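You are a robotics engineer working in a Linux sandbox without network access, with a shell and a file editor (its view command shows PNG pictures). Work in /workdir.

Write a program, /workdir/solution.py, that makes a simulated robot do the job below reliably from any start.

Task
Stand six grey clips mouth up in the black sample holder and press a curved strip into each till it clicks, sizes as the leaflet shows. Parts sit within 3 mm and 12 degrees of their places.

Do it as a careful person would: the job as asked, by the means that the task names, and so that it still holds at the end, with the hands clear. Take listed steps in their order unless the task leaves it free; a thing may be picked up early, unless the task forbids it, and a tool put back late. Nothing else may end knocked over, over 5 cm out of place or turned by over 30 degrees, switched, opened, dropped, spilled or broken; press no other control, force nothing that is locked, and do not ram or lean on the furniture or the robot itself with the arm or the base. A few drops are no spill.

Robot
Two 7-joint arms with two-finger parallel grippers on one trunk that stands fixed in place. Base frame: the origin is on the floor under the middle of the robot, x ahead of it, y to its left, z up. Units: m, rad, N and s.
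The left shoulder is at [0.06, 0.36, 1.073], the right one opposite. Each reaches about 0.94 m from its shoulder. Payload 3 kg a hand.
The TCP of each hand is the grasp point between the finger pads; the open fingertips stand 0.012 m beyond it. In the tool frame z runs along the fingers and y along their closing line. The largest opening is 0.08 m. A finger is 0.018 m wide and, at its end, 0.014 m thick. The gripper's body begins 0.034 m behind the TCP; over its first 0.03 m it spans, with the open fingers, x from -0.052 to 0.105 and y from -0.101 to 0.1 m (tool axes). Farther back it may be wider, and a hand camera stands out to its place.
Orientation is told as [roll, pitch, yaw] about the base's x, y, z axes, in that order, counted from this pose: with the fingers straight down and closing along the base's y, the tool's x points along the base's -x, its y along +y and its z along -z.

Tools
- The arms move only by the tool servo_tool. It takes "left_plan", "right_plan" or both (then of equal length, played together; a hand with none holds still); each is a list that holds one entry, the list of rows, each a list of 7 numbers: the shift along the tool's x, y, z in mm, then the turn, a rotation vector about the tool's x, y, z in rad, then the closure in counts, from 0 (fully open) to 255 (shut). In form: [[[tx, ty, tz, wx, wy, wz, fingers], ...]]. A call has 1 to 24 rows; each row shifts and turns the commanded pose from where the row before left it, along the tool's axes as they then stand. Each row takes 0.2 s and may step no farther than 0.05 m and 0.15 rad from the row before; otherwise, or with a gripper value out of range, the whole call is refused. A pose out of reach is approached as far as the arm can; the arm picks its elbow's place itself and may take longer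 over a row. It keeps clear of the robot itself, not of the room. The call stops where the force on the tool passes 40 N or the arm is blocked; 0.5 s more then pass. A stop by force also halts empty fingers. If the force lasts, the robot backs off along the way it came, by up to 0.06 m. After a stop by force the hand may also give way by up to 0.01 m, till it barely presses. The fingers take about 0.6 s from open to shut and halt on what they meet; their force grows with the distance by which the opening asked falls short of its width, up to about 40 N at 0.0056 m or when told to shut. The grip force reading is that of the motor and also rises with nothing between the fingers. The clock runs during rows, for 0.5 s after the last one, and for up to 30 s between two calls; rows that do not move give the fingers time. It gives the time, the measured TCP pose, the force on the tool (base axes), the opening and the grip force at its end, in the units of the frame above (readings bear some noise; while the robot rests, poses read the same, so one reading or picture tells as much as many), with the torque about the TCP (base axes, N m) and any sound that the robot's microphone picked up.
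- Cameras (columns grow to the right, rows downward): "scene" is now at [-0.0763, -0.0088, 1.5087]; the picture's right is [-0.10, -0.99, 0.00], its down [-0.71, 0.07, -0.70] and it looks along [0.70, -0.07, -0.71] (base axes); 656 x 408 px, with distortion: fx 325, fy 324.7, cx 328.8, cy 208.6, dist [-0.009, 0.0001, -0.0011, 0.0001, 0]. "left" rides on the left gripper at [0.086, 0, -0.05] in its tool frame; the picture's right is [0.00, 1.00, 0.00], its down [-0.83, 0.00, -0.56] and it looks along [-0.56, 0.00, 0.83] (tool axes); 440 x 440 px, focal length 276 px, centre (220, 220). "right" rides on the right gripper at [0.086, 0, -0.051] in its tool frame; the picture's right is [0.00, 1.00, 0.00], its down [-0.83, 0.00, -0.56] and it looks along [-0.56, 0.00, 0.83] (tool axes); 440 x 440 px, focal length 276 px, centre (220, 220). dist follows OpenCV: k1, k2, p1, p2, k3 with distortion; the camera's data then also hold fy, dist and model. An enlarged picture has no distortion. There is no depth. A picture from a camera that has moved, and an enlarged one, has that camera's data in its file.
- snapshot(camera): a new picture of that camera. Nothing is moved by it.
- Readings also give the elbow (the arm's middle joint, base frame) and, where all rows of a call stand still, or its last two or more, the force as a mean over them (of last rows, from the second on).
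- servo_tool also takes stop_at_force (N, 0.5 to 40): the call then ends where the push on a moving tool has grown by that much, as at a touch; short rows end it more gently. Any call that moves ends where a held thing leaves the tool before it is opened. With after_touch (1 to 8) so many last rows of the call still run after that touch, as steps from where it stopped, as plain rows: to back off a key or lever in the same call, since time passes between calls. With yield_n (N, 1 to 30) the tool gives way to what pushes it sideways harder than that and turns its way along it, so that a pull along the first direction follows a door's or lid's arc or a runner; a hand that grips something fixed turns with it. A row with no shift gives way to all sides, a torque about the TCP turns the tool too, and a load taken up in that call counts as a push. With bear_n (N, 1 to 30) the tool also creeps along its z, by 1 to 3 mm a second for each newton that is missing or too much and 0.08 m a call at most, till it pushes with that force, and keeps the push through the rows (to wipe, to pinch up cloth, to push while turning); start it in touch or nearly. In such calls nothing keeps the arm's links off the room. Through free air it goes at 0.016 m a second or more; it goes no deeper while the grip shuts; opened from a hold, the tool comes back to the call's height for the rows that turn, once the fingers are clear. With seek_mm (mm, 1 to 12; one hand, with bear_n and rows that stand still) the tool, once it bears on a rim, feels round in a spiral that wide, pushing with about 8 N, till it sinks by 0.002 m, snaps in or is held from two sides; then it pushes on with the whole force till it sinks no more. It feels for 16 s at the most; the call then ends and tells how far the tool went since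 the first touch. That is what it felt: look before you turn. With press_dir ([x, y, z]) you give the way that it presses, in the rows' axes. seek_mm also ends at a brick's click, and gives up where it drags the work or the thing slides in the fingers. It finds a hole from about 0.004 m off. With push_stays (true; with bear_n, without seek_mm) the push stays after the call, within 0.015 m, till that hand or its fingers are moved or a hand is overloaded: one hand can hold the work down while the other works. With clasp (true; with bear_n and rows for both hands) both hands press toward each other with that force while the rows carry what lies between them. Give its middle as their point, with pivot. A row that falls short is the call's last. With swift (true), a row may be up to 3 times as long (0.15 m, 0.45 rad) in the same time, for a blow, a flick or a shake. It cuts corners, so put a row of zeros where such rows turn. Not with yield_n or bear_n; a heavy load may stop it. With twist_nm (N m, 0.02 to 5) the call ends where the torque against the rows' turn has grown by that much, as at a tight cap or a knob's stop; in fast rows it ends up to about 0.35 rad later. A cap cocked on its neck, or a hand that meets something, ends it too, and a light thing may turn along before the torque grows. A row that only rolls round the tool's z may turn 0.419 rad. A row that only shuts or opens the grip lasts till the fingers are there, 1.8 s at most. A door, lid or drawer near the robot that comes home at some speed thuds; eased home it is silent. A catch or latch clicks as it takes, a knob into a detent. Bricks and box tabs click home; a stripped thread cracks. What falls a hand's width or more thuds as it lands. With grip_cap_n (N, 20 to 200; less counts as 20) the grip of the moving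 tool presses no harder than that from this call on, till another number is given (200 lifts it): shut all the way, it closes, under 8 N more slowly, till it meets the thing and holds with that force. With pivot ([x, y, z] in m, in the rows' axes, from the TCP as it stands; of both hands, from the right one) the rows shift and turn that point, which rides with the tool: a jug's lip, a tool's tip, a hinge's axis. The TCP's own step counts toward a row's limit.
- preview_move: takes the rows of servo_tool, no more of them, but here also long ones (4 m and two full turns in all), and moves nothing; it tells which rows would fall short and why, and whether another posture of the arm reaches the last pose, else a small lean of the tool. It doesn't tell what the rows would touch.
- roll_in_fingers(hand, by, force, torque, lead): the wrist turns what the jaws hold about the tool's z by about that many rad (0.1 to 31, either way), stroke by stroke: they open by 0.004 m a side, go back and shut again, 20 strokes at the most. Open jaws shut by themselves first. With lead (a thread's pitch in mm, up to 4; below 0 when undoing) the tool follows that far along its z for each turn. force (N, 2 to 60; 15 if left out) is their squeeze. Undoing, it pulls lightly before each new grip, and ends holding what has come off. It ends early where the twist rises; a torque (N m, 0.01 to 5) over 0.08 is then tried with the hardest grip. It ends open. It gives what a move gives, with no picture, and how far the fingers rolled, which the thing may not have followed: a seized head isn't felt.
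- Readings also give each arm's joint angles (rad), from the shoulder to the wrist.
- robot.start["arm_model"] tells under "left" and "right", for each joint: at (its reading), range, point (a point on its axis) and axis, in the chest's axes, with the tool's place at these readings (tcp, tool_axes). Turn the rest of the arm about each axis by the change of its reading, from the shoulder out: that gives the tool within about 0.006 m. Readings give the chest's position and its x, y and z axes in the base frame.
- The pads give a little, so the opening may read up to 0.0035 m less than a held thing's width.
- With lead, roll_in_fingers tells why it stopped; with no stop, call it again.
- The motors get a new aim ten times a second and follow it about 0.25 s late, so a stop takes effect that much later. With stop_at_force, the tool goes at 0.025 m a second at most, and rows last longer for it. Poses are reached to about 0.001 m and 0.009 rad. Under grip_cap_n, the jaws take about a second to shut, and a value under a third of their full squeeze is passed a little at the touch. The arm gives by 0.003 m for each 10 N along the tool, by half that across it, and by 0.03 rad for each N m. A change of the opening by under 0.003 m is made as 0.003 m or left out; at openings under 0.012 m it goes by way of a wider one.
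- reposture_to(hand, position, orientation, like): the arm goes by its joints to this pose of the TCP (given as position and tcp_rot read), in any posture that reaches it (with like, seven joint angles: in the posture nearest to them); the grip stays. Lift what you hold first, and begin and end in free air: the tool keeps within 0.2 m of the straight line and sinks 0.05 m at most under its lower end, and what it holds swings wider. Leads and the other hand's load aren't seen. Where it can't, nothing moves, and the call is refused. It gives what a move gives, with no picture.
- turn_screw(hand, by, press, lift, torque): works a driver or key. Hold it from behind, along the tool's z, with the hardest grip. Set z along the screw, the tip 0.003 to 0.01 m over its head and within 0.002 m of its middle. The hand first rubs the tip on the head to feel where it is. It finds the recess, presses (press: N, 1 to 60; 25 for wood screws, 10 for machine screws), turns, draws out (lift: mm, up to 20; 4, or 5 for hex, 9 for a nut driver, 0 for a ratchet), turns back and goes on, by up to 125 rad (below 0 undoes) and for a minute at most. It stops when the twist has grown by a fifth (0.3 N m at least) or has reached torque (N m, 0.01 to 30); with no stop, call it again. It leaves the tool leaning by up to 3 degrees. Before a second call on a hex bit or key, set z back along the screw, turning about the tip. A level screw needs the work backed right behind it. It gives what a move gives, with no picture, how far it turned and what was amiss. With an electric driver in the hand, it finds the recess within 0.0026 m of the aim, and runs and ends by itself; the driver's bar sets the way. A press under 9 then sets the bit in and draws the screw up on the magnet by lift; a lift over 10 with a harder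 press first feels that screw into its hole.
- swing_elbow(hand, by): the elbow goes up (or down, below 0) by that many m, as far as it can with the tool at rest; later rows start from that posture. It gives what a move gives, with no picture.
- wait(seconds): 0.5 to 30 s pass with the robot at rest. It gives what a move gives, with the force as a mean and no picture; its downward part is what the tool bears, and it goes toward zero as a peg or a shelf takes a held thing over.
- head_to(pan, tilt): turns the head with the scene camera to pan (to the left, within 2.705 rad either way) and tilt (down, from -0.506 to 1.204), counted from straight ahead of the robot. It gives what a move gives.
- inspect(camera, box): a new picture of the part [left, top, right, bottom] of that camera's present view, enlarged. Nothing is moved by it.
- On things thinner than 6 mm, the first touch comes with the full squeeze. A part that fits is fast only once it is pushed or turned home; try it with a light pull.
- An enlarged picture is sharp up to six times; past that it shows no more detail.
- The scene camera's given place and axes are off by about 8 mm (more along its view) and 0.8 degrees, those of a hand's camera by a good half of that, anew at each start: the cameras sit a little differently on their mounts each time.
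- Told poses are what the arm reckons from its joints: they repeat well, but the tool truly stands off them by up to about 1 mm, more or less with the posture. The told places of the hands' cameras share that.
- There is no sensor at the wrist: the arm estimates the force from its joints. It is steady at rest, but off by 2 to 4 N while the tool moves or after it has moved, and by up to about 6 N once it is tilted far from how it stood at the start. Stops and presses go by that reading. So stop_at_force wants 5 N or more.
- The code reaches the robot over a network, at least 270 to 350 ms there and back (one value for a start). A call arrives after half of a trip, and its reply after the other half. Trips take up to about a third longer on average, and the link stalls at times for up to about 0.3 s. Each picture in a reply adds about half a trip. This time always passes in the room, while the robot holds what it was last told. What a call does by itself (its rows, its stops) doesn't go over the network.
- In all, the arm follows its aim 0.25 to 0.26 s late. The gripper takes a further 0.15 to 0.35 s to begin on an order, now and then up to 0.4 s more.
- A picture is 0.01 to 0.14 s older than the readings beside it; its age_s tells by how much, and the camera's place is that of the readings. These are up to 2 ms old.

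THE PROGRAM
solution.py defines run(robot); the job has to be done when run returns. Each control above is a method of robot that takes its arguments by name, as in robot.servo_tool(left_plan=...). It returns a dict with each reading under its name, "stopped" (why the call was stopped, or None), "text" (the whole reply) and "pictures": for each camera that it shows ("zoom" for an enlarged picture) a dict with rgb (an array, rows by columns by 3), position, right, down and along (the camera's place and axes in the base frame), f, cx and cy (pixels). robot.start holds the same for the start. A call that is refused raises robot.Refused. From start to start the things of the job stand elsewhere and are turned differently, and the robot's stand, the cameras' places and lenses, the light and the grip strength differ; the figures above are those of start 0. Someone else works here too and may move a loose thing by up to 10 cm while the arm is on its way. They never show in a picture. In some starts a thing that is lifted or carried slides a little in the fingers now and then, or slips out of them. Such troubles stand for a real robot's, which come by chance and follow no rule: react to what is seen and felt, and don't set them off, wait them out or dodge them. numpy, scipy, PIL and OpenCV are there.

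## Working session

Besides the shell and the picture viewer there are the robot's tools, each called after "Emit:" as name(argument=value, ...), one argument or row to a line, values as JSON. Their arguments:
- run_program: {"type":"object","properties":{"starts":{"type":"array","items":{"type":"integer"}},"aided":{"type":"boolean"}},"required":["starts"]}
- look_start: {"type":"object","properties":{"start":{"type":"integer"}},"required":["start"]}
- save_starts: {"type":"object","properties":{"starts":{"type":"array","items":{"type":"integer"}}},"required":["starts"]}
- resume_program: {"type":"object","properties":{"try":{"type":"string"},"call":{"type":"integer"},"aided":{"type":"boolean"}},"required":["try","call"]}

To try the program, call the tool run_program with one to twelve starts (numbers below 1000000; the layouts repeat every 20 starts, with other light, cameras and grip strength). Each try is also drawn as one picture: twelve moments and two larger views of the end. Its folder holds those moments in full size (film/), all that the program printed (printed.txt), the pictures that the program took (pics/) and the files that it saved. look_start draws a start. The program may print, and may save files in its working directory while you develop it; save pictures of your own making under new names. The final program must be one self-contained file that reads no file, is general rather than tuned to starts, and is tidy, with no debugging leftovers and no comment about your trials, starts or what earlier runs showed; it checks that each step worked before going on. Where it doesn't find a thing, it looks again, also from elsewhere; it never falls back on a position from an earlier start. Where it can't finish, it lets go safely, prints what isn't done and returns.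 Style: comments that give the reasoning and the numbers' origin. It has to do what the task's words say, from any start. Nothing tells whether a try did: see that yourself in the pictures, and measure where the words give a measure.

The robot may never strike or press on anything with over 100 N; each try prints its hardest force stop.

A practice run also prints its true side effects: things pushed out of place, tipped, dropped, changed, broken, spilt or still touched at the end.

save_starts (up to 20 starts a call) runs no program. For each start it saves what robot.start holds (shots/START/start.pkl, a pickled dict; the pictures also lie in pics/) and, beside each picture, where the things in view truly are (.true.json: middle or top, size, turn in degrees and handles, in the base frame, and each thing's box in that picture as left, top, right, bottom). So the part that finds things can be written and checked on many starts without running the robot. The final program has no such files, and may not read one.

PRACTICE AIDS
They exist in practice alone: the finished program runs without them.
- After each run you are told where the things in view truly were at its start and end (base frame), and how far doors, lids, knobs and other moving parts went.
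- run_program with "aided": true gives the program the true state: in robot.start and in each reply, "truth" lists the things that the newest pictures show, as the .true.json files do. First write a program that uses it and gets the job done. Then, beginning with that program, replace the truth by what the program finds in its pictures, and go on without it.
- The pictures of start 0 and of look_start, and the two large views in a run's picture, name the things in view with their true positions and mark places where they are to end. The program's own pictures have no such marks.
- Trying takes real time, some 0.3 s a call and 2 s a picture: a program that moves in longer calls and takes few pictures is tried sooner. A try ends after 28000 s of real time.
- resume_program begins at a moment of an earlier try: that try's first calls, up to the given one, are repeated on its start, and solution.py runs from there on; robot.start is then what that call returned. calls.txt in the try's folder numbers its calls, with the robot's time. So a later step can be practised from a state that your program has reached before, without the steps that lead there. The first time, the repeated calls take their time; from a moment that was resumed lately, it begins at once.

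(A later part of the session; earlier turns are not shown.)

View /workdir/pics/m.png

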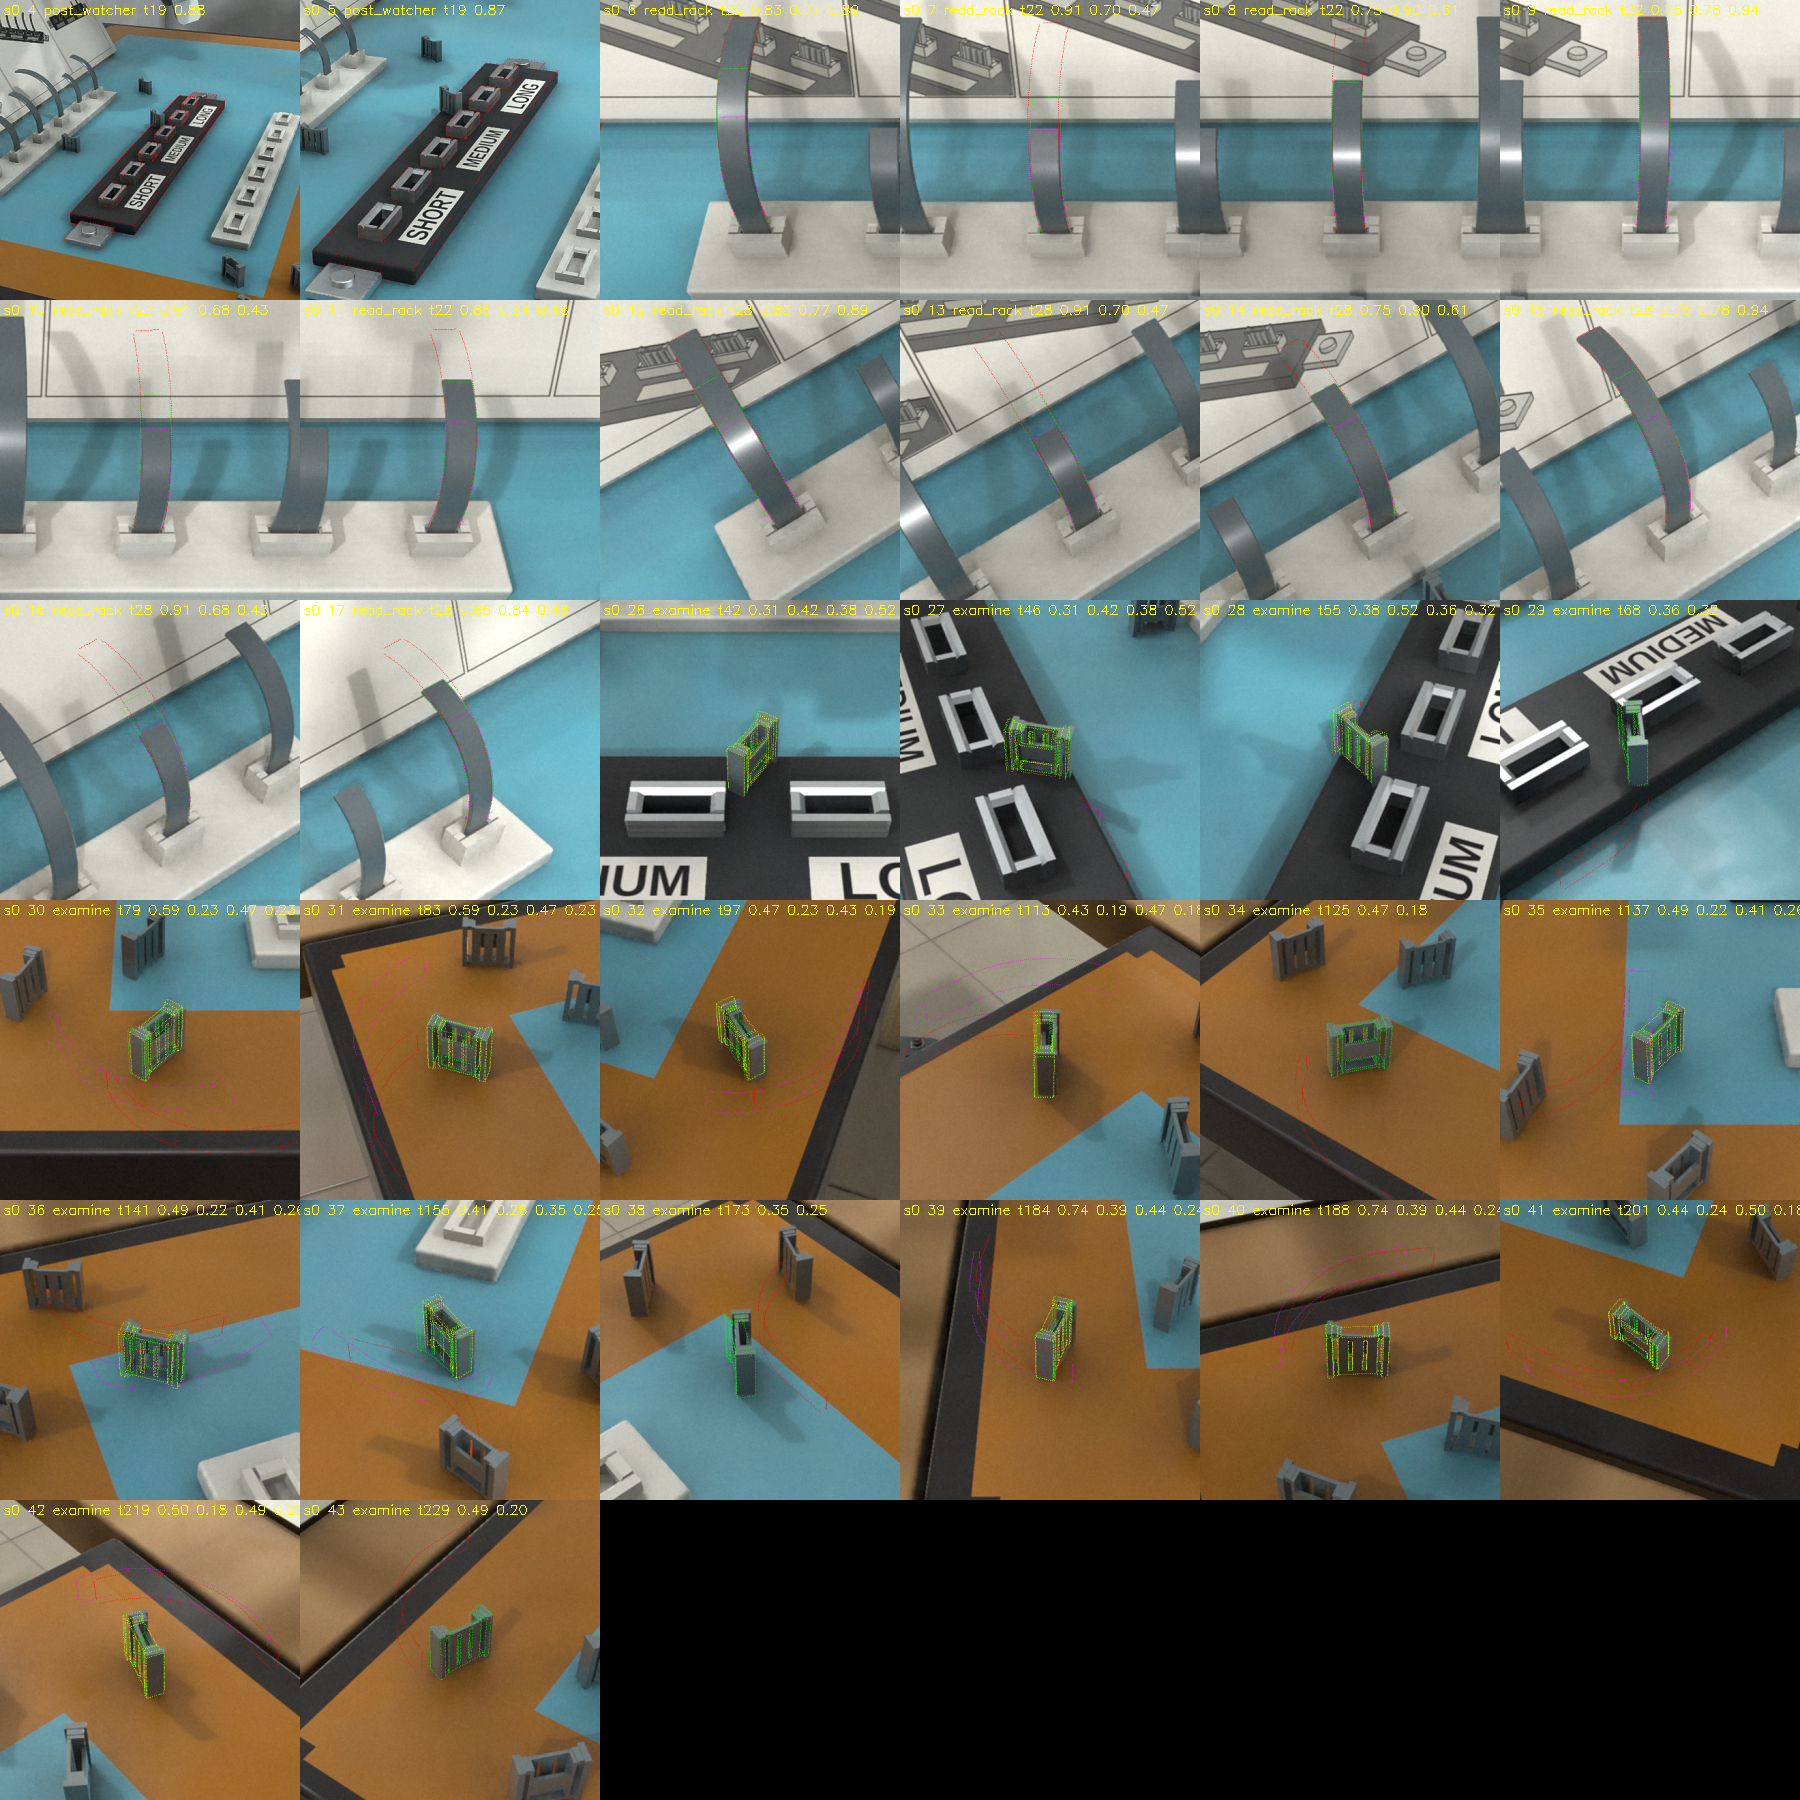

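```bash
cd /workdir && ls -la . src dev && wc -l src/*.py && cat src/a_geometry.py src/b_shapes.py
```

```text
.:
total 120
drwxr-xr-x  9 agent agent  4096 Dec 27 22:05 .
drwxr-xr-x 22 root  root   4096 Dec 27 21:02 ..
drwxr-xr-x  2 agent agent  4096 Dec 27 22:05 dev
-rwxr-xr-x  1 agent agent   197 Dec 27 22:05 mk.sh
drwxr-xr-x  3 agent agent  4096 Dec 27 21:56 old
drwxr-xr-x  2 agent agent  4096 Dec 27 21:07 pics
drwxr-xr-x 29 agent agent  4096 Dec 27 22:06 runs
drwxr-xr-x 22 agent agent  4096 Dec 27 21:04 shots
-rw-r--r--  1 agent agent 72772 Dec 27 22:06 solution.py
drwxr-xr-x  2 agent agent  4096 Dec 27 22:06 src
drwxr-xr-x  3 agent agent  4096 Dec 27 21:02 start0
-rw-r--r--  1 agent agent   715 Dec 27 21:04 t1.py
-rw-r--r--  1 agent agent   597 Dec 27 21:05 t2.py

dev:
total 200
drwxr-xr-x 2 agent agent 4096 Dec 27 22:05 .
drwxr-xr-x 9 agent agent 4096 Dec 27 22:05 ..
-rw-r--r-- 1 agent agent 1402 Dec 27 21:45 cal14.pkl
-rw-r--r-- 1 agent agent  618 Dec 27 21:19 clipx.pkl
-rw-r--r-- 1 agent agent 1564 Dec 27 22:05 dbg.py
-rw-r--r-- 1 agent agent 1171 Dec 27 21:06 e1.py
-rw-r--r-- 1 agent agent 1445 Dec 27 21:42 e10.py
-rw-r--r-- 1 agent agent 1680 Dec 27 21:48 e11.py
-rw-r--r-- 1 agent agent  745 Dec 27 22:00 e12.py
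-rw-r--r-- 1 agent agent 1115 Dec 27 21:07 e2.py
-rw-r--r-- 1 agent agent 1711 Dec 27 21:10 e3.py
-rw-r--r-- 1 agent agent 1980 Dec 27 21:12 e4.py
-rw-r--r-- 1 agent agent 1185 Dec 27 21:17 e5.py
-rw-r--r-- 1 agent agent 1754 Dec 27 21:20 e6.py
-rw-r--r-- 1 agent agent 1783 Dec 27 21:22 e7.py
-rw-r--r-- 1 agent agent 3200 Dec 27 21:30 e8.py
-rw-r--r-- 1 agent agent 3774 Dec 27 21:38 e9.py
-rw-r--r-- 1 agent agent 2398 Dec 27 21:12 lib0.py
-rw-r--r-- 1 agent agent 2564 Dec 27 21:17 lib1.py
-rw-r--r-- 1 agent agent  482 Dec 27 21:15 m1.py
-rw-r--r-- 1 agent agent  994 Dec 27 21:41 m10.py
-rw-r--r-- 1 agent agent 1131 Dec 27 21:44 m11.py
-rw-r--r-- 1 agent agent  740 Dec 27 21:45 m12.py
-rw-r--r-- 1 agent agent 1262 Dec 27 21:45 m13.py
-rw-r--r-- 1 agent agent  976 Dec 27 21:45 m14.py
-rw-r--r-- 1 agent agent  721 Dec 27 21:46 m15.py
-rw-r--r-- 1 agent agent  738 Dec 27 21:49 m16.py
-rw-r--r-- 1 agent agent 3127 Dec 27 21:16 m2.py
-rw-r--r-- 1 agent agent 1853 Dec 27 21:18 m3.py
-rw-r--r-- 1 agent agent 2388 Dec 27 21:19 m4.py
-rw-r--r-- 1 agent agent 3600 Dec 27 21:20 m5.py
-rw-r--r-- 1 agent agent  879 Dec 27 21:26 m6.py
-rw-r--r-- 1 agent agent  751 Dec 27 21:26 m7.py
-rw-r--r-- 1 agent agent 2346 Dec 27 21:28 m8.py
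-rw-r--r-- 1 agent agent  601 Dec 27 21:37 m9.py
-rw-r--r-- 1 agent agent  533 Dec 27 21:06 mont.py
-rw-r--r-- 1 agent agent 1058 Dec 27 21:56 off.py
-rw-r--r-- 1 agent agent 1351 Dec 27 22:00 show.py
-rw-r--r-- 1 agent agent  645 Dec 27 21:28 t1.py
-rw-r--r-- 1 agent agent  537 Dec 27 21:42 t2.py
-rw-r--r-- 1 agent agent  227 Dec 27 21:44 t3.py
-rw-r--r-- 1 agent agent  239 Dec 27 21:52 v1.py
-rw-r--r-- 1 agent agent 1314 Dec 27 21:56 v2.py
-rw-r--r-- 1 agent agent  434 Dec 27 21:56 v3.py
-rw-r--r-- 1 agent agent 1167 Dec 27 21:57 v4.py
-rw-r--r-- 1 agent agent 1261 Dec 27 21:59 v5.py
-rw-r--r-- 1 agent agent  705 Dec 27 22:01 v6.py
-rw-r--r-- 1 agent agent 3484 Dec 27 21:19 vis0.py
-rw-r--r-- 1 agent agent 2501 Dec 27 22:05 wrap.py
-rw-r--r-- 1 agent agent  264 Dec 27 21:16 x0.npy

src:
total 92
drwxr-xr-x 2 agent agent  4096 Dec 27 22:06 .
drwxr-xr-x 9 agent agent  4096 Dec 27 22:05 ..
-rw-r--r-- 1 agent agent  4882 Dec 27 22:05 a_geometry.py
-rw-r--r-- 1 agent agent  8045 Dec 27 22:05 b_shapes.py
-rw-r--r-- 1 agent agent  9362 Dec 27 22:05 c_vision.py
-rw-r--r-- 1 agent agent  7644 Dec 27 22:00 d_arm.py
-rw-r--r-- 1 agent agent  8873 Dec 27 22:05 e_bench.py
-rw-r--r-- 1 agent agent  6793 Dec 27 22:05 f_worker.py
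-rw-r--r-- 1 agent agent  6146 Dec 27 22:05 g_survey.py
-rw-r--r-- 1 agent agent  6560 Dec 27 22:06 h_plan.py
-rw-r--r-- 1 agent agent 10402 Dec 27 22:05 i_job.py
  143 src/a_geometry.py
  146 src/b_shapes.py
  176 src/c_vision.py
  151 src/d_arm.py
  183 src/e_bench.py
  141 src/f_worker.py
  113 src/g_survey.py
  118 src/h_plan.py
  219 src/i_job.py
 1390 total
import collections
import heapq
import itertools

import cv2
import numpy as np
from scipy.spatial.transform import Rotation

UP = np.array([0.0, 0.0, 1.0])


class Setback(Exception):
    """A step has not worked. It may work after a fresh look."""


# ---------------------------------------------------------------------------
# Poses: 4 x 4 matrices
# ---------------------------------------------------------------------------

def pose(position=(0, 0, 0), rotation=np.eye(3)):
    frame = np.eye(4)
    frame[:3, :3], frame[:3, 3] = rotation, position
    return frame


def turn(x=0.0, y=0.0, z=0.0):
    """The rotation matrix of a rotation vector in degrees."""
    return cv2.Rodrigues(np.radians(np.array([x, y, z], float)))[0]


def inverse(frame):
    return pose(-frame[:3, 3] @ frame[:3, :3], frame[:3, :3].T)


def apply(frame, points):
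    return np.asarray(points, float) @ frame[:3, :3].T + frame[:3, 3]


def nudged(frame, change):
    """The frame shifted along and turned about its own axes by six numbers."""
    return frame @ pose(change[:3], turn(*change[3:]))


def raised(frame, height):
    return pose(height * UP) @ frame


def difference(frame, other):
    """The six numbers that nudge frame onto other."""
    change = inverse(frame) @ other
    return np.r_[change[:3, 3], Rotation.from_matrix(change[:3, :3]).as_rotvec(degrees=True)]


def angle_between(frame, other):
    return np.linalg.norm(difference(frame, other)[3:])


def unit(vectors):
    return vectors / np.maximum(np.linalg.norm(vectors, axis=-1, keepdims=True), 1e-9)


def heading(vector):
    return np.degrees(np.arctan2(vector[1], vector[0]))


def wrapped(angle):
    return (angle + 180) % 360 - 180


def robust_solve(residuals, start, spread, noise, rounds=3):
    """Gauss-Newton with Cauchy weights. The unknowns are tied to zero by their spread."""
    values, spread = np.array(start, float), np.asarray(spread, float)
    steps = np.eye(len(values)) * 0.01
    for _ in range(rounds):
        errors = residuals(values)
        slopes = np.column_stack([(residuals(values + step) - errors) / 0.01 for step in steps])
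        scale = max(noise, 1.5 * np.median(abs(errors)))
        weighted = slopes.T / (scale ** 2 + errors ** 2)
        values -= np.linalg.solve(weighted @ slopes + np.diag(spread ** -2),
                                  weighted @ errors + values / spread ** 2)
    return values


# ---------------------------------------------------------------------------
# Solids: arrays of boxes, each box as its middle and three half edges
# ---------------------------------------------------------------------------

def boxes(*spans):
    """The solid of boxes that span (x0, x1, y0, y1, z0, z1)."""
    limits = np.array(spans, float).reshape(-1, 3, 2)
    halves = abs(limits[..., 1] - limits[..., 0]) / 2
    return np.concatenate([limits.mean(2)[:, None], halves[:, :, None] * np.eye(3)], axis=1)


NOTHING = boxes()


def placed(frame, solid):
    moved = solid @ frame[:3, :3].T
    moved[:, 0] += frame[:3, 3]
    return moved


def grown(solid, margin):
    return np.concatenate([solid[:, :1], solid[:, 1:] + margin * unit(solid[:, 1:])], axis=1)


def corners(solid):
    return solid[:, :1] + np.array(list(itertools.product((-1, 1), repeat=3))) @ solid[:, 1:]


def box_coordinates(points, solid):
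    """Each point in each box's own measure, which runs from -1 to 1 inside the box."""
    scaled = solid[:, 1:] / (solid[:, 1:] ** 2).sum(2, keepdims=True)
    return (points @ scaled.reshape(-1, 3).T).reshape(len(points), len(solid), 3) \
        - (scaled * solid[:, :1]).sum(2)


def inside(points, solid):
    return (abs(box_coordinates(points, solid)) < 1).all(2).any(1)


def in_sight(points, eye, solid):
    """Which points are seen from the eye past the solid (the slab test)."""
    start = box_coordinates(points, solid)
    way = box_coordinates(eye[None], solid) - start
    slowness = 1 / np.where(abs(way) < 1e-9, 1e-9, way)
    centre, half = -start * slowness, abs(slowness)
    crossed = np.minimum((centre + half).min(2), 1) - np.maximum((centre - half).max(2), 0)
    return (crossed * np.linalg.norm(eye - points, axis=1)[:, None] < 0.03).all(1)


def clearance(one, other, enough=12.0):
    """The least gap between two solids, up to enough, by their separating axes; it errs on the low side."""
    apart = abs(one[:, None, 0] - other[:, 0]) - abs(one[:, None, 1:]).sum(2) - abs(other[:, 1:]).sum(1)
    near, close = np.nonzero(apart.max(2) < enough)
    a, b = one[near], other[close]
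    crossed = np.cross(a[:, 1:, None], b[:, None, 1:]).reshape(-1, 9, 3)
    axes = unit(np.concatenate([a[:, 1:], b[:, 1:], crossed], axis=1))
    spans = abs(np.concatenate([a[:, :1] - b[:, :1], a[:, 1:], b[:, 1:]], axis=1) @ axes.transpose(0, 2, 1))
    return (spans[:, 0] - spans[:, 1:].sum(1)).max(1).min(initial=enough)


# ---------------------------------------------------------------------------
# The things' shapes, measured in enlarged pictures from several sides
# ---------------------------------------------------------------------------

# A way to grip a part: the closing line, the width, and points (one per square mm) that the pads can press on.
Pinch = collections.namedtuple('Pinch', 'line width touch')


class Shape:
    """Points and tangents along a thing's edges, and the solid that it fills."""

    def __init__(self, points, tangents, solid=NOTHING):
        self.points, self.tangents, self.solid, self.hull = points, tangents, solid, solid
        self.middle = (points.min(0) + points.max(0)) / 2
        self.radius = np.linalg.norm(points - self.middle, axis=1).max()

    def edges(self, eye):
        seen = in_sight(self.points, eye, self.solid)
        return self.points[seen], self.tangents[seen]


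def along_lines(lines, spacing):
    """Points and tangents along the (start, end) lines."""
    points, tangents = [], []
    for start, end in np.array(lines, float):
        count = max(1, int(np.linalg.norm(end - start) / spacing))
        points.append(start + np.outer((np.arange(count) + 0.5) / count, end - start))
        tangents.append(np.tile(unit(end - start), (count, 1)))
    return np.vstack(points), np.vstack(tangents)


def box_edges(spacing, *spans):
    """Points, tangents and solid of boxes put together. An edge has one or three quarters round it filled."""
    solid, signs = boxes(*spans), list(itertools.product((-1, 1), repeat=2))
    lines = []
    for box, axis, (a, b) in itertools.product(solid, range(3), signs):
        half, second, third = np.roll(box[1:], axis, axis=0)
        lines.append(box[0] + a * second + b * third + [-half, half])
    points, tangents = along_lines(lines, spacing)
    filled = sum(inside(points + 0.07 * (a * np.roll(tangents, 1, 1) + b * np.roll(tangents, 2, 1)), solid)
                 for a, b in signs)
    return points[filled % 2 == 1], tangents[filled % 2 == 1], solid


def mirrored(*spans):
    return [span for x0, x1, *rest in spans for span in ((x0, x1, *rest), (-x1, -x0, *rest))]


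class ClipShape(Shape):
    """The origin is under the foot, x runs along the clip, z up to its mouth; the slotted face looks to -y.

    Like a strip it has: pinches, the first being the one to fit it with; the tool's grip_point on it and the
    free_foot that the fingers must leave bare for that; and its rests, as (tips still needed, side up).
    """

    name, size = 'clip', np.array([14.4, 4.4, 13.9])
    grip_point, free_foot = np.array([0, 0, 13.5]), 7.3
    rests = [(0, UP), *[(1, side * axis) for axis in np.eye(3)[:2] for side in (-1, 1)], (2, -UP)]

    def __init__(self):
        super().__init__(*box_edges(
            0.5,
            *mirrored((5.87, 7.2, -2.2, 2.2, 0, 13.9),           # end posts
                      (3.85, 4.6, -1.72, 1.72, 0.46, 13.26),     # guides of the strip
                      (4.6, 5.87, -1.63, 1.63, 0.09, 1.35),      # bridges between them
                      (4.6, 5.87, -1.63, 1.63, 12.38, 13.64),
                      (2.17, 3.85, -1.72, -0.95, 1.85, 11.87)),  # outer ribs
            (-1.23, 1.23, -1.72, -0.95, 1.85, 11.87),            # middle rib
            (-3.85, 3.85, -1.72, -0.95, 11.87, 13.11),           # bars over and under the slots
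            (-3.85, 3.85, -1.72, -0.95, 1.37, 1.85),
            (-3.85, 3.85, -1.72, 1.72, 0.57, 1.37),              # floor
            (-3.85, 3.85, 0.95, 1.72, 4.62, 9.68)))              # band across the back
        self.hull = boxes((-7.2, 7.2, -2.2, 2.2, 0, 13.9))
        cells = np.mgrid[-6.5:7, -1.5:2, 0.45:13.9].reshape(3, -1).T
        self.pinches = [Pinch(-axis, width, np.unique(cells + np.outer((self.middle - cells) @ axis, axis), axis=0))
                        for axis, width in zip(np.eye(3), self.size)]


class StripShape(Shape):
    """A straight foot and an arc. The origin is at the foot's end, z runs up it, the arc bends to +x."""

    WIDTH, THICKNESS, STRAIGHT, BEVEL = 7.4, 1.2, 12.0, 0.3
    grip_point, free_foot = np.array([2.2, 0, 22.0]), 15.8

    def __init__(self, name, bend_radius, sweep):
        self.name, self.bend_radius = name, bend_radius
        self.length = self.STRAIGHT + bend_radius * np.radians(sweep)
        middle, tangent, normal = self.profile((np.arange(8) + 0.5) / 8 * self.length)
        side = np.array([0.0, 1.0, 0.0])
        across = np.tile(side * self.WIDTH / 2, (8, 1))
        super().__init__(np.vstack([middle + across, middle - across]), np.vstack([tangent, tangent]),
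                         np.stack([middle, normal * self.THICKNESS / 2, across, tangent * self.length / 16], 1))
        line = self.profile(np.arange(0, self.length, 0.5))[0]
        bulge = np.cross(unit(line[-1]), side)
        self.pinches = [Pinch(side, self.WIDTH, line)]
        self.rests = [(0, bulge), (1, side), (1, -side), (2, -bulge)]

    def profile(self, lengths):
        """The middle line's points, tangents and outward normals at lengths from the foot."""
        bend = np.maximum(lengths - self.STRAIGHT, 0) / self.bend_radius
        sin, cos, zero = np.sin(bend), np.cos(bend), np.zeros_like(bend)
        rise = np.minimum(lengths, self.STRAIGHT) + self.bend_radius * sin
        return np.c_[self.bend_radius * (1 - cos), zero, rise], np.c_[sin, zero, cos], np.c_[-cos, zero, sin]

    def edges(self, eye):
        """The outline from the eye: the outermost corners of each cross section and of both ends."""
        half_width, half_thick, across = self.WIDTH / 2, self.THICKNESS / 2, np.array([0.0, 1.0, 0.0])
        middle, tangent, normal = self.profile(np.arange(0.6, self.length - 0.5, 0.5))
        corners = np.array([(a * (half_width - cut), b * (half_thick - self.BEVEL + cut))
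                            for a in (-1, 1) for b in (-1, 1) for cut in (0, self.BEVEL)])
        section = corners[None, :, :1] * across + corners[None, :, 1:] * normal[:, None]
        sideways = np.einsum('ijk,ik->ij', section, np.cross(tangent, eye - middle))
        rows = np.arange(len(middle))
        points = [middle + section[rows, pick(sideways, axis=1)] for pick in (np.argmin, np.argmax)]
        tangents = [tangent, tangent]
        for end, way, face, outward in zip(*self.profile(np.array([0, self.length])), (-1, 1)):
            side = -np.sign((eye - end) @ face) * np.sign((eye - end) @ way * outward)
            points.append(end + side * half_thick * face + np.outer(np.linspace(-2.8, 2.8, 16), across))
            tangents.append(np.tile(across, (16, 1)))
        return np.vstack(points), np.vstack(tangents)


CLIP = ClipShape()
STRIPS = [StripShape('short strip', 22.5, 66), StripShape('medium strip', 27.7, 80),
          StripShape('long strip', 33.8, 98)]

# Holder and racks: the origin is on top of the plate amid the row of six, y runs along the row.
ROW = 90.0 - 36.0 * np.arange(6)
HOLDER_HEIGHT, RACK_HEIGHT, SOCKET_HEIGHT = 8.0, 6.0, 5.8
SOCKETS = [(-5.6, 5.6, y - 10.6, y + 10.6, 0, SOCKET_HEIGHT) for y in ROW]
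SOCKET = Shape(*box_edges(0.7, (-5.6, 5.6, -10.6, 10.6, 0, SOCKET_HEIGHT)))
HOLDER = Shape(*box_edges(2.0, (-25.5, 19.5, -116, 116, -HOLDER_HEIGHT, 0), *SOCKETS,
                          (-12, 12, 116, 139, -HOLDER_HEIGHT, -4), (-12, 12, -139, -116, -HOLDER_HEIGHT, -4)))
HOLDER.hull = np.vstack([HOLDER.solid, boxes((-4.7, 4.7, 124, 134, -4, 0), (-4.7, 4.7, -134, -124, -4, 0))])
CLIP_RACK = Shape(*box_edges(2.0, (-12, 12, -108, 108, -RACK_HEIGHT, 0), *SOCKETS))
STRIP_RACK = Shape(*box_edges(2.0, (-14, 14, -108.5, 108.5, -RACK_HEIGHT, 0),
                              *[(-4, 4, y - 7.3, y + 7.3, 0, 7) for y in ROW]))


def resting(shape, up, yaw, spot):
    """The frame of a part that rests on the spot with this side up."""
    rotation = turn(z=yaw) @ Rotation.align_vectors([UP], [up])[0].as_matrix()
    middle = rotation @ shape.middle
    return pose(spot - [middle[0], middle[1], (corners(shape.hull) @ up).min()], rotation)
```

```bash
cd /workdir && cat src/c_vision.py src/d_arm.py
```

```text
# ---------------------------------------------------------------------------
# Pictures, and fitting shapes to their edges
# ---------------------------------------------------------------------------

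GAMMA = 2.6  # undoing this tone curve puts a blurred edge's steepest point on the true edge


class Picture:
    """A picture and its camera's frame. blockers is the solid that may stand in its view."""

    def __init__(self, shot, mount=np.zeros(6), blockers=NOTHING):
        axes = Rotation.from_matrix(np.column_stack([shot['right'], shot['down'], shot['along']]))
        self.told = pose(1000 * np.array(shot['position']), axes.as_matrix())
        self.frame = nudged(self.told, mount)
        self.focal, self.centre = shot['f'], np.array([shot['cx'], shot['cy']]) - 0.5
        self.rgb = np.asarray(shot['rgb'], np.float32)
        self.blockers = blockers

    @property
    def eye(self):
        return self.frame[:3, 3]

    def project(self, points, frame=None):
        local = apply(inverse(self.frame if frame is None else frame), points)
        return self.centre + self.focal * local[..., :2] / np.maximum(local[..., 2:], 1.0)

    def rays(self, pixels):
        flat = (np.asarray(pixels, float) - self.centre) / self.focal
        return np.concatenate([flat, np.ones_like(flat[..., :1])], -1) @ self.frame[:3, :3].T

    def on_plane(self, pixels, height):
        """Where the pixels' rays meet the level plane at this height."""
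        rays = self.rays(pixels)
        return self.eye + rays * (height - self.eye[2]) / rays[..., 2:]

    def contains(self, pixels, margin):
        return ((pixels >= margin) & (pixels < np.array(self.rgb.shape[1::-1]) - margin)).all(-1)

    def sample(self, pixels):
        pixels = pixels.astype(np.float32)
        return cv2.remap(self.rgb, pixels[..., 0], pixels[..., 1], cv2.INTER_CUBIC,
                         borderMode=cv2.BORDER_REPLICATE)

    def covered_by(self, solid):
        mask = np.zeros(self.rgb.shape[:2], np.uint8)
        for pixels in np.round(self.project(corners(solid))).astype(np.int32):
            cv2.fillConvexPoly(mask, cv2.convexHull(pixels), 1)
        return mask > 0

    def outline(self, shape, frame):
        """The shape's visible edge points (in its own frame), their pixels and the edges' normals there."""
        points, tangents = shape.edges(apply(inverse(frame), self.eye))
        world = apply(frame, points)
        pixels = self.project(world)
        seen = self.contains(pixels, 4) & in_sight(world, self.eye, self.blockers)
        along = unit(self.project(apply(frame, points + 0.1 * tangents)) - pixels)
        return points[seen], pixels[seen], np.c_[-along[:, 1], along[:, 0]][seen]

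    def find_edges(self, pixels, normals, reach):
        """The offset along each normal to the likeliest edge within reach, and its slope in grey levels a pixel."""
        if not len(pixels):
            return np.zeros(0), np.zeros(0)
        offsets = np.arange(-np.ceil(reach) - 2.5, np.ceil(reach) + 2.6, 0.5)
        line = pixels[:, None] + offsets[:, None] * normals[:, None]
        sideways = np.c_[-normals[:, 1], normals[:, 0]][:, None]
        profile = np.maximum(sum(self.sample(line + k * sideways) for k in (-1.5, -0.5, 0.5, 1.5)) / 4, 1)
        slope = np.linalg.norm(profile[:, 2:] - profile[:, :-2], axis=2) / np.sqrt(3)
        offsets, rows = offsets[1:-1], np.arange(len(pixels))[:, None]
        peak = (slope >= np.roll(slope, 1, 1)) & (slope >= np.roll(slope, -1, 1)) & (abs(offsets) <= reach)
        merit = peak * np.sqrt(slope) * np.exp(-(offsets / reach) ** 2)
        best = np.clip(np.argmax(merit, 1), 3, len(offsets) - 4)[:, None]
        # The edge's exact place is the centroid of the slope's crest in linear light.
        light = (profile / 255) ** GAMMA
        crest = (light[:, 2:] - light[:, :-2])[rows, best + np.arange(-3, 4)]
        crest = (crest * crest[:, 3:4] / (light[rows, best + 1] + 0.01)).sum(2)
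        crest = np.maximum(crest - 0.4 * crest.max(1, keepdims=True), 0) + 1e-12
        found = (crest * offsets[best + np.arange(-3, 4)]).sum(1) / crest.sum(1)
        return found, (slope * peak)[rows, best][:, 0]


def near_sight_line(solid, point, camera, radius):
    """Those boxes of the solid that can hide anything within radius of the point."""
    along = np.linspace(point, camera[:3, 3], 40)
    return solid[(abs(box_coordinates(along, grown(solid, radius + 5))) < 1).all(2).any(0)]


def blobs(mask):
    """The pixels (column, row) of each connected patch of the mask, largest first."""
    count, labels = cv2.connectedComponents(mask.astype(np.uint8))
    order = np.argsort(-np.bincount(labels.ravel(), minlength=count)[1:])[:40] + 1
    return [np.argwhere(labels == label)[:, ::-1] for label in order]


def opened(mask, size):
    """The mask without what is thinner than size pixels."""
    disc = cv2.getStructuringElement(cv2.MORPH_ELLIPSE, (size, size))
    return cv2.morphologyEx(mask.astype(np.uint8), cv2.MORPH_OPEN, disc) > 0


def fit(shape, frame, pictures, spread, reaches=(6, 4, 2.5, 2), guess=None):
    """Move the shape from guess onto the pictures' edges, tied to frame by the spread (mm, degrees)."""
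    change = np.zeros(6) if guess is None else difference(frame, guess)
    for reach in reaches:
        matches = []
        for picture in pictures:
            points, pixels, normals = picture.outline(shape, nudged(frame, change))
            offsets, slopes = picture.find_edges(pixels, normals, reach)
            good = slopes > 2.5  # above the grain
            matches.append((picture, points[good], (pixels + offsets[:, None] * normals)[good], normals[good]))
        if sum(len(match[1]) for match in matches) < 12:
            break

        def residuals(values):
            place = nudged(frame, values)
            return np.concatenate([((picture.project(apply(place, points)) - found) * normals).sum(1)
                                   for picture, points, found, normals in matches])

        change = robust_solve(residuals, change, spread, 0.5, rounds=2)
    return nudged(frame, change)


def support(shape, frame, pictures):
    """The share of the shape's visible edges that the pictures show within a pixel."""
    hits = []
    for picture in pictures:
        _, pixels, normals = picture.outline(shape, frame)
        offsets, slopes = picture.find_edges(pixels, normals, 2)
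        hits.append(np.clip(slopes / 3 - 0.5, 0, 1) * (abs(offsets) < 1))
    hits = np.concatenate(hits)
    return hits.sum() / max(len(hits), 20)


def edge_maps(picture, shrink):
    """Edge strength across each of eight directions, levelled so that faint edges count too."""
    small = cv2.GaussianBlur(cv2.resize(picture.rgb, None, fx=1 / shrink, fy=1 / shrink,
                                        interpolation=cv2.INTER_AREA), (0, 0), 0.6)
    dx, dy = (cv2.Sobel(small, -1, *order, scale=1 / 8) for order in ((1, 0), (0, 1)))
    across = np.array([np.sqrt(((dx * np.cos(angle) + dy * np.sin(angle)) ** 2).mean(2))
                       for angle in np.arange(8) * np.pi / 8], np.float32)
    along = np.roll(across, 4, axis=0)
    return (across ** 2 - along ** 2) / (across ** 2 + along ** 2 + 3.0 ** 2)


def search(shape, frames, pictures, radius, shrink=2):
    """Slide each frame's outline over the pictures by up to radius mm. Gives the moved frames, best first.

    A frame goes where the pictures' lines of sight meet. With one picture it keeps its height.
    """
    middles = np.array([apply(frame, shape.middle) for frame in frames])
    scores, pulls = np.zeros(len(frames)), np.zeros((len(frames), 3))
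    stiffness = np.tile(0.01 * np.outer(UP, UP), (len(frames), 1, 1))
    for picture in pictures:
        span = int(radius * picture.focal / np.linalg.norm(middles[0] - picture.eye) / shrink) + 1
        maps = np.pad(edge_maps(picture, shrink), ((0, 0), (span, span + 1), (span, span + 1)))
        windows = np.lib.stride_tricks.sliding_window_view(maps, (2 * span + 1,) * 2, axis=(1, 2))
        for index, (frame, middle) in enumerate(zip(frames, middles)):
            _, pixels, normals = picture.outline(shape, frame)
            column, row = np.round((pixels + 0.5) / shrink - 0.5).astype(int).T
            direction = np.round(np.arctan2(normals[:, 1], normals[:, 0]) * 8 / np.pi).astype(int) % 8
            matches = windows[direction, row, column].sum(0) / max(len(pixels), 20)
            shift = (np.array(np.unravel_index(np.argmax(matches), matches.shape))[::-1] - span) * shrink
            ray = unit(picture.rays(picture.project(middle) + shift))
            across = np.eye(3) - np.outer(ray, ray)
            scores[index] += matches.max()
            stiffness[index] += across
            pulls[index] += across @ (picture.eye - middle)
    moves = np.linalg.solve(stiffness, pulls[..., None])[..., 0]
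    return [pose(moves[index]) @ frames[index] for index in np.argsort(-scores)]


def locate(shape, frames, pictures, radius, spread, tries=1, shrink=2):
    """Search from these frames and fit the best few. Gives (support, frame), best first."""
    fits = [fit(shape, frame, pictures, spread) for frame in search(shape, frames, pictures, radius, shrink)[:tries]]
    return sorted(((support(shape, frame, pictures), frame) for frame in fits), key=lambda found: -found[0])


# ---------------------------------------------------------------------------
# The arm
# ---------------------------------------------------------------------------

FINGERS_DOWN = np.diag([-1.0, 1.0, -1.0])
FULL_OPENING = 80.0
MIDDLE_YAW = 60.0  # the wrist turns about half a turn to either side of this

# The hand in tool axes, from the robot's data and from side views; 1.5 mm more covers its tilt error.
HAND_BODY = grown(np.vstack([
    boxes((-22, 22, -102, 102, -50, -34), (-32, 32, -104, 104, -110, -50),  # gripper
          (-54, -22, -18, 18, -85, -45), (22, 100, -15, 15, -100, -65),     # connector and camera stalk
          (-55, 55, -55, 55, -135, -110), (-90, 90, -90, 90, -300, -135)),  # wrist
    placed(pose([93, 0, -60.5], turn(y=-34)), boxes((-13, 13, -21, 21, -13, 13)))]), 1.5)


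def finger_solid(opening):
    """Each finger as its chamfered tip, its pad and the two steps of its shank."""
    pieces = [(6, 0, 14.5, 9, 12), (9, 0, 14.5, -5, 9), (10, 8, 20.5, -12, -5), (11, 8, 26, -34, -12)]
    return boxes(*[(-half, half, side * (opening / 2 + inner), side * (opening / 2 + outer), top, bottom)
                   for half, inner, outer, top, bottom in pieces for side in (-1, 1)])


def hand_solid(opening):
    return np.vstack([finger_solid(opening), HAND_BODY])


def pad_shape(opening):
    """The lines where the black pads meet the white fingers, and the fingertips' outline."""
    lines = np.array([((9, 9.55, -4), (9, 9.55, 9)), ((-7, 8.35, -5), (7, 8.35, -5)), ((9, 14.4, 0), (9, 14.4, 9)),
                      ((9, 1.5, 10.3), (9, 13, 10.3)), ((-8.3, 1, -5), (-8.3, 7.5, -5))]) + [0, opening / 2, 0]
    return Shape(*along_lines([*lines, *lines * [1, -1, 1]], 0.5))


def tool_frame(stance):
    """The tool at a stance (x, y, z, yaw, pitch, roll). At yaw 0 its camera is nearest the robot; pitch lifts it."""
    yaw, pitch, roll = stance[3:]
    return pose(stance[:3], turn(z=yaw) @ turn(x=roll, y=pitch) @ FINGERS_DOWN)


def stance_of(frame, near_yaw=MIDDLE_YAW):
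    rotation = frame[:3, :3] @ FINGERS_DOWN
    yaw = heading([rotation[0, 0] + rotation[1, 1], rotation[1, 0] - rotation[0, 1]])
    roll, pitch, _ = Rotation.from_matrix(turn(z=-yaw) @ rotation).as_rotvec(degrees=True)
    return np.r_[frame[:3, 3], near_yaw + wrapped(yaw - near_yaw), pitch, roll]


def subdivided(stances, step, swing):
    """The way through these stances in steps of at most step mm and swing degrees."""
    way = [stances[0]]
    for start, end in itertools.pairwise(stances):
        count = max(np.linalg.norm((end - start)[:3]) / step, np.linalg.norm((end - start)[3:]) / swing, 1)
        way.extend(np.linspace(start, end, int(np.ceil(count)) + 1)[1:])
    return way


class Arm:
    """Moves one hand in base coordinates and takes its camera's pictures."""

    def __init__(self, robot, side):
        self.robot, self.side = robot, side
        self._read(robot.start)
        self.aim = stance_of(self.tool)  # rows add to the commanded pose, so it is kept beside the measured one
        self.closure = 0.0
        picture = Picture(robot.start['pictures'][side])
        self.camera, self.focal = inverse(self.tool) @ picture.told, picture.focal
        self.mount = np.zeros(6)  # how the camera truly sits, from its told place

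    def _read(self, reply):
        self.reply = reply
        self.tool = pose(1000 * np.array(reply[self.side + '_position']),
                         Rotation.from_euler('xyz', reply[self.side + '_tcp_rot']).as_matrix() @ FINGERS_DOWN)
        self.opening = 1000 * reply[self.side + '_width']
        self.force = np.array(reply[self.side + '_ft_force'])

    def _plan(self, way):
        steps = [difference(*pair) for pair in itertools.pairwise(map(tool_frame, way))]
        return {self.side + '_plan': [[[*step[:3].tolist(), *np.radians(step[3:]).tolist(), self.closure]
                                       for step in steps]]}

    @property
    def stance(self):
        return stance_of(self.tool, self.aim[3])

    def reaches(self, stances):
        way = subdivided([self.aim, *stances], 1000, 120)
        return 'every row is in reach' in self.robot.preview_move(**self._plan(way))['text']

    def follow(self, stances, step=35.0, **options):
        """Go straight through the stances. Gives the reason if the arm was stopped."""
        way = subdivided([self.aim, *stances], step, 7.5)
        for first in range(0, len(way) - 1, 24):
            leg = way[first:first + 25]
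            self._read(self.robot.servo_tool(**self._plan(leg), **options))
            self.aim = leg[-1]
            if self.reply['stopped']:
                self.aim = stance_of(self.tool, leg[len(leg) // 2][3])
                if "on the row's line" in self.reply['stopped']:
                    line = unit(leg[-1][:3] - leg[0][:3])
                    self.aim = np.r_[leg[0][:3] + line * (line @ (self.aim - leg[0])[:3]), leg[-1][3:]]
                return self.reply['stopped']
        return None

    def go(self, *stances, step=35.0):
        """Go through free air and check the arrival. A pose that falls short resets the commanded one."""
        for way in (stances, stances[-1:]):
            if stopped := self.follow(way, step):
                raise Setback(f'the {self.side} arm was stopped: {stopped}')
            if abs(self.stance - self.aim).max() < 2.5:
                return
            self.aim = self.stance
        raise Setback(f'the {self.side} arm does not get to its place')

    def shift(self, offset, step=35.0, **options):
        return self.follow([self.aim + np.r_[offset, 0, 0, 0]], step, **options)

    def set_opening(self, opening):
        self.closure = float(255 * (1 - opening / FULL_OPENING))
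        self.follow([self.aim], grip_cap_n=40)

    def enlarge(self, box, blockers=NOTHING):
        shot = self.robot.inspect(camera=self.side, box=[int(side) for side in box])['pictures']['zoom']
        return Picture(shot, self.mount, np.vstack([placed(self.tool, finger_solid(self.opening)), blockers]))

    def close_up(self, point, radius, blockers=NOTHING):
        """An enlarged picture of what lies within radius of the point; 74 pixels is the sharp limit of six times."""
        camera = nudged(self.tool @ self.camera, self.mount)
        local = apply(inverse(camera), point)
        half = np.clip(round(self.focal * radius / local[2]), 37, 220)
        middle = np.clip(np.round(220 + self.focal * local[:2] / local[2]), half, 440 - half)
        return self.enlarge([*(middle - half), *(middle + half)], near_sight_line(blockers, point, camera, radius))

    def aimed_at(self, point, distance, yaw, pitch):
        """The stance that has the point in the middle of the picture."""
        camera = tool_frame([0, 0, 0, yaw, pitch, 0]) @ self.camera
        return np.r_[point - apply(camera, [0, 0, distance]), yaw, pitch, 0]

    def calibrate_camera(self):
        """The told camera place is millimetres off. The hand's own fingertips show where it truly sits."""
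        for opening in (50, 36, 64):
            self.set_opening(opening)
            picture = self.close_up(apply(self.tool, [0, 0, 3]), opening / 2 + 34)
            picture.blockers = NOTHING
            guesses = [raised(self.tool, height) for height in np.arange(-18, 19, 1.5)]
            quality, seen = locate(pad_shape(self.opening), guesses, [picture], 18, [3, 3, 3, 0.3, 0.01, 0.3], 4)[0]
            if quality > 0.75:
                self.mount = difference(picture.told, self.tool @ inverse(seen) @ picture.frame)
                return
        raise Setback('the hand camera does not see the fingertips')
```

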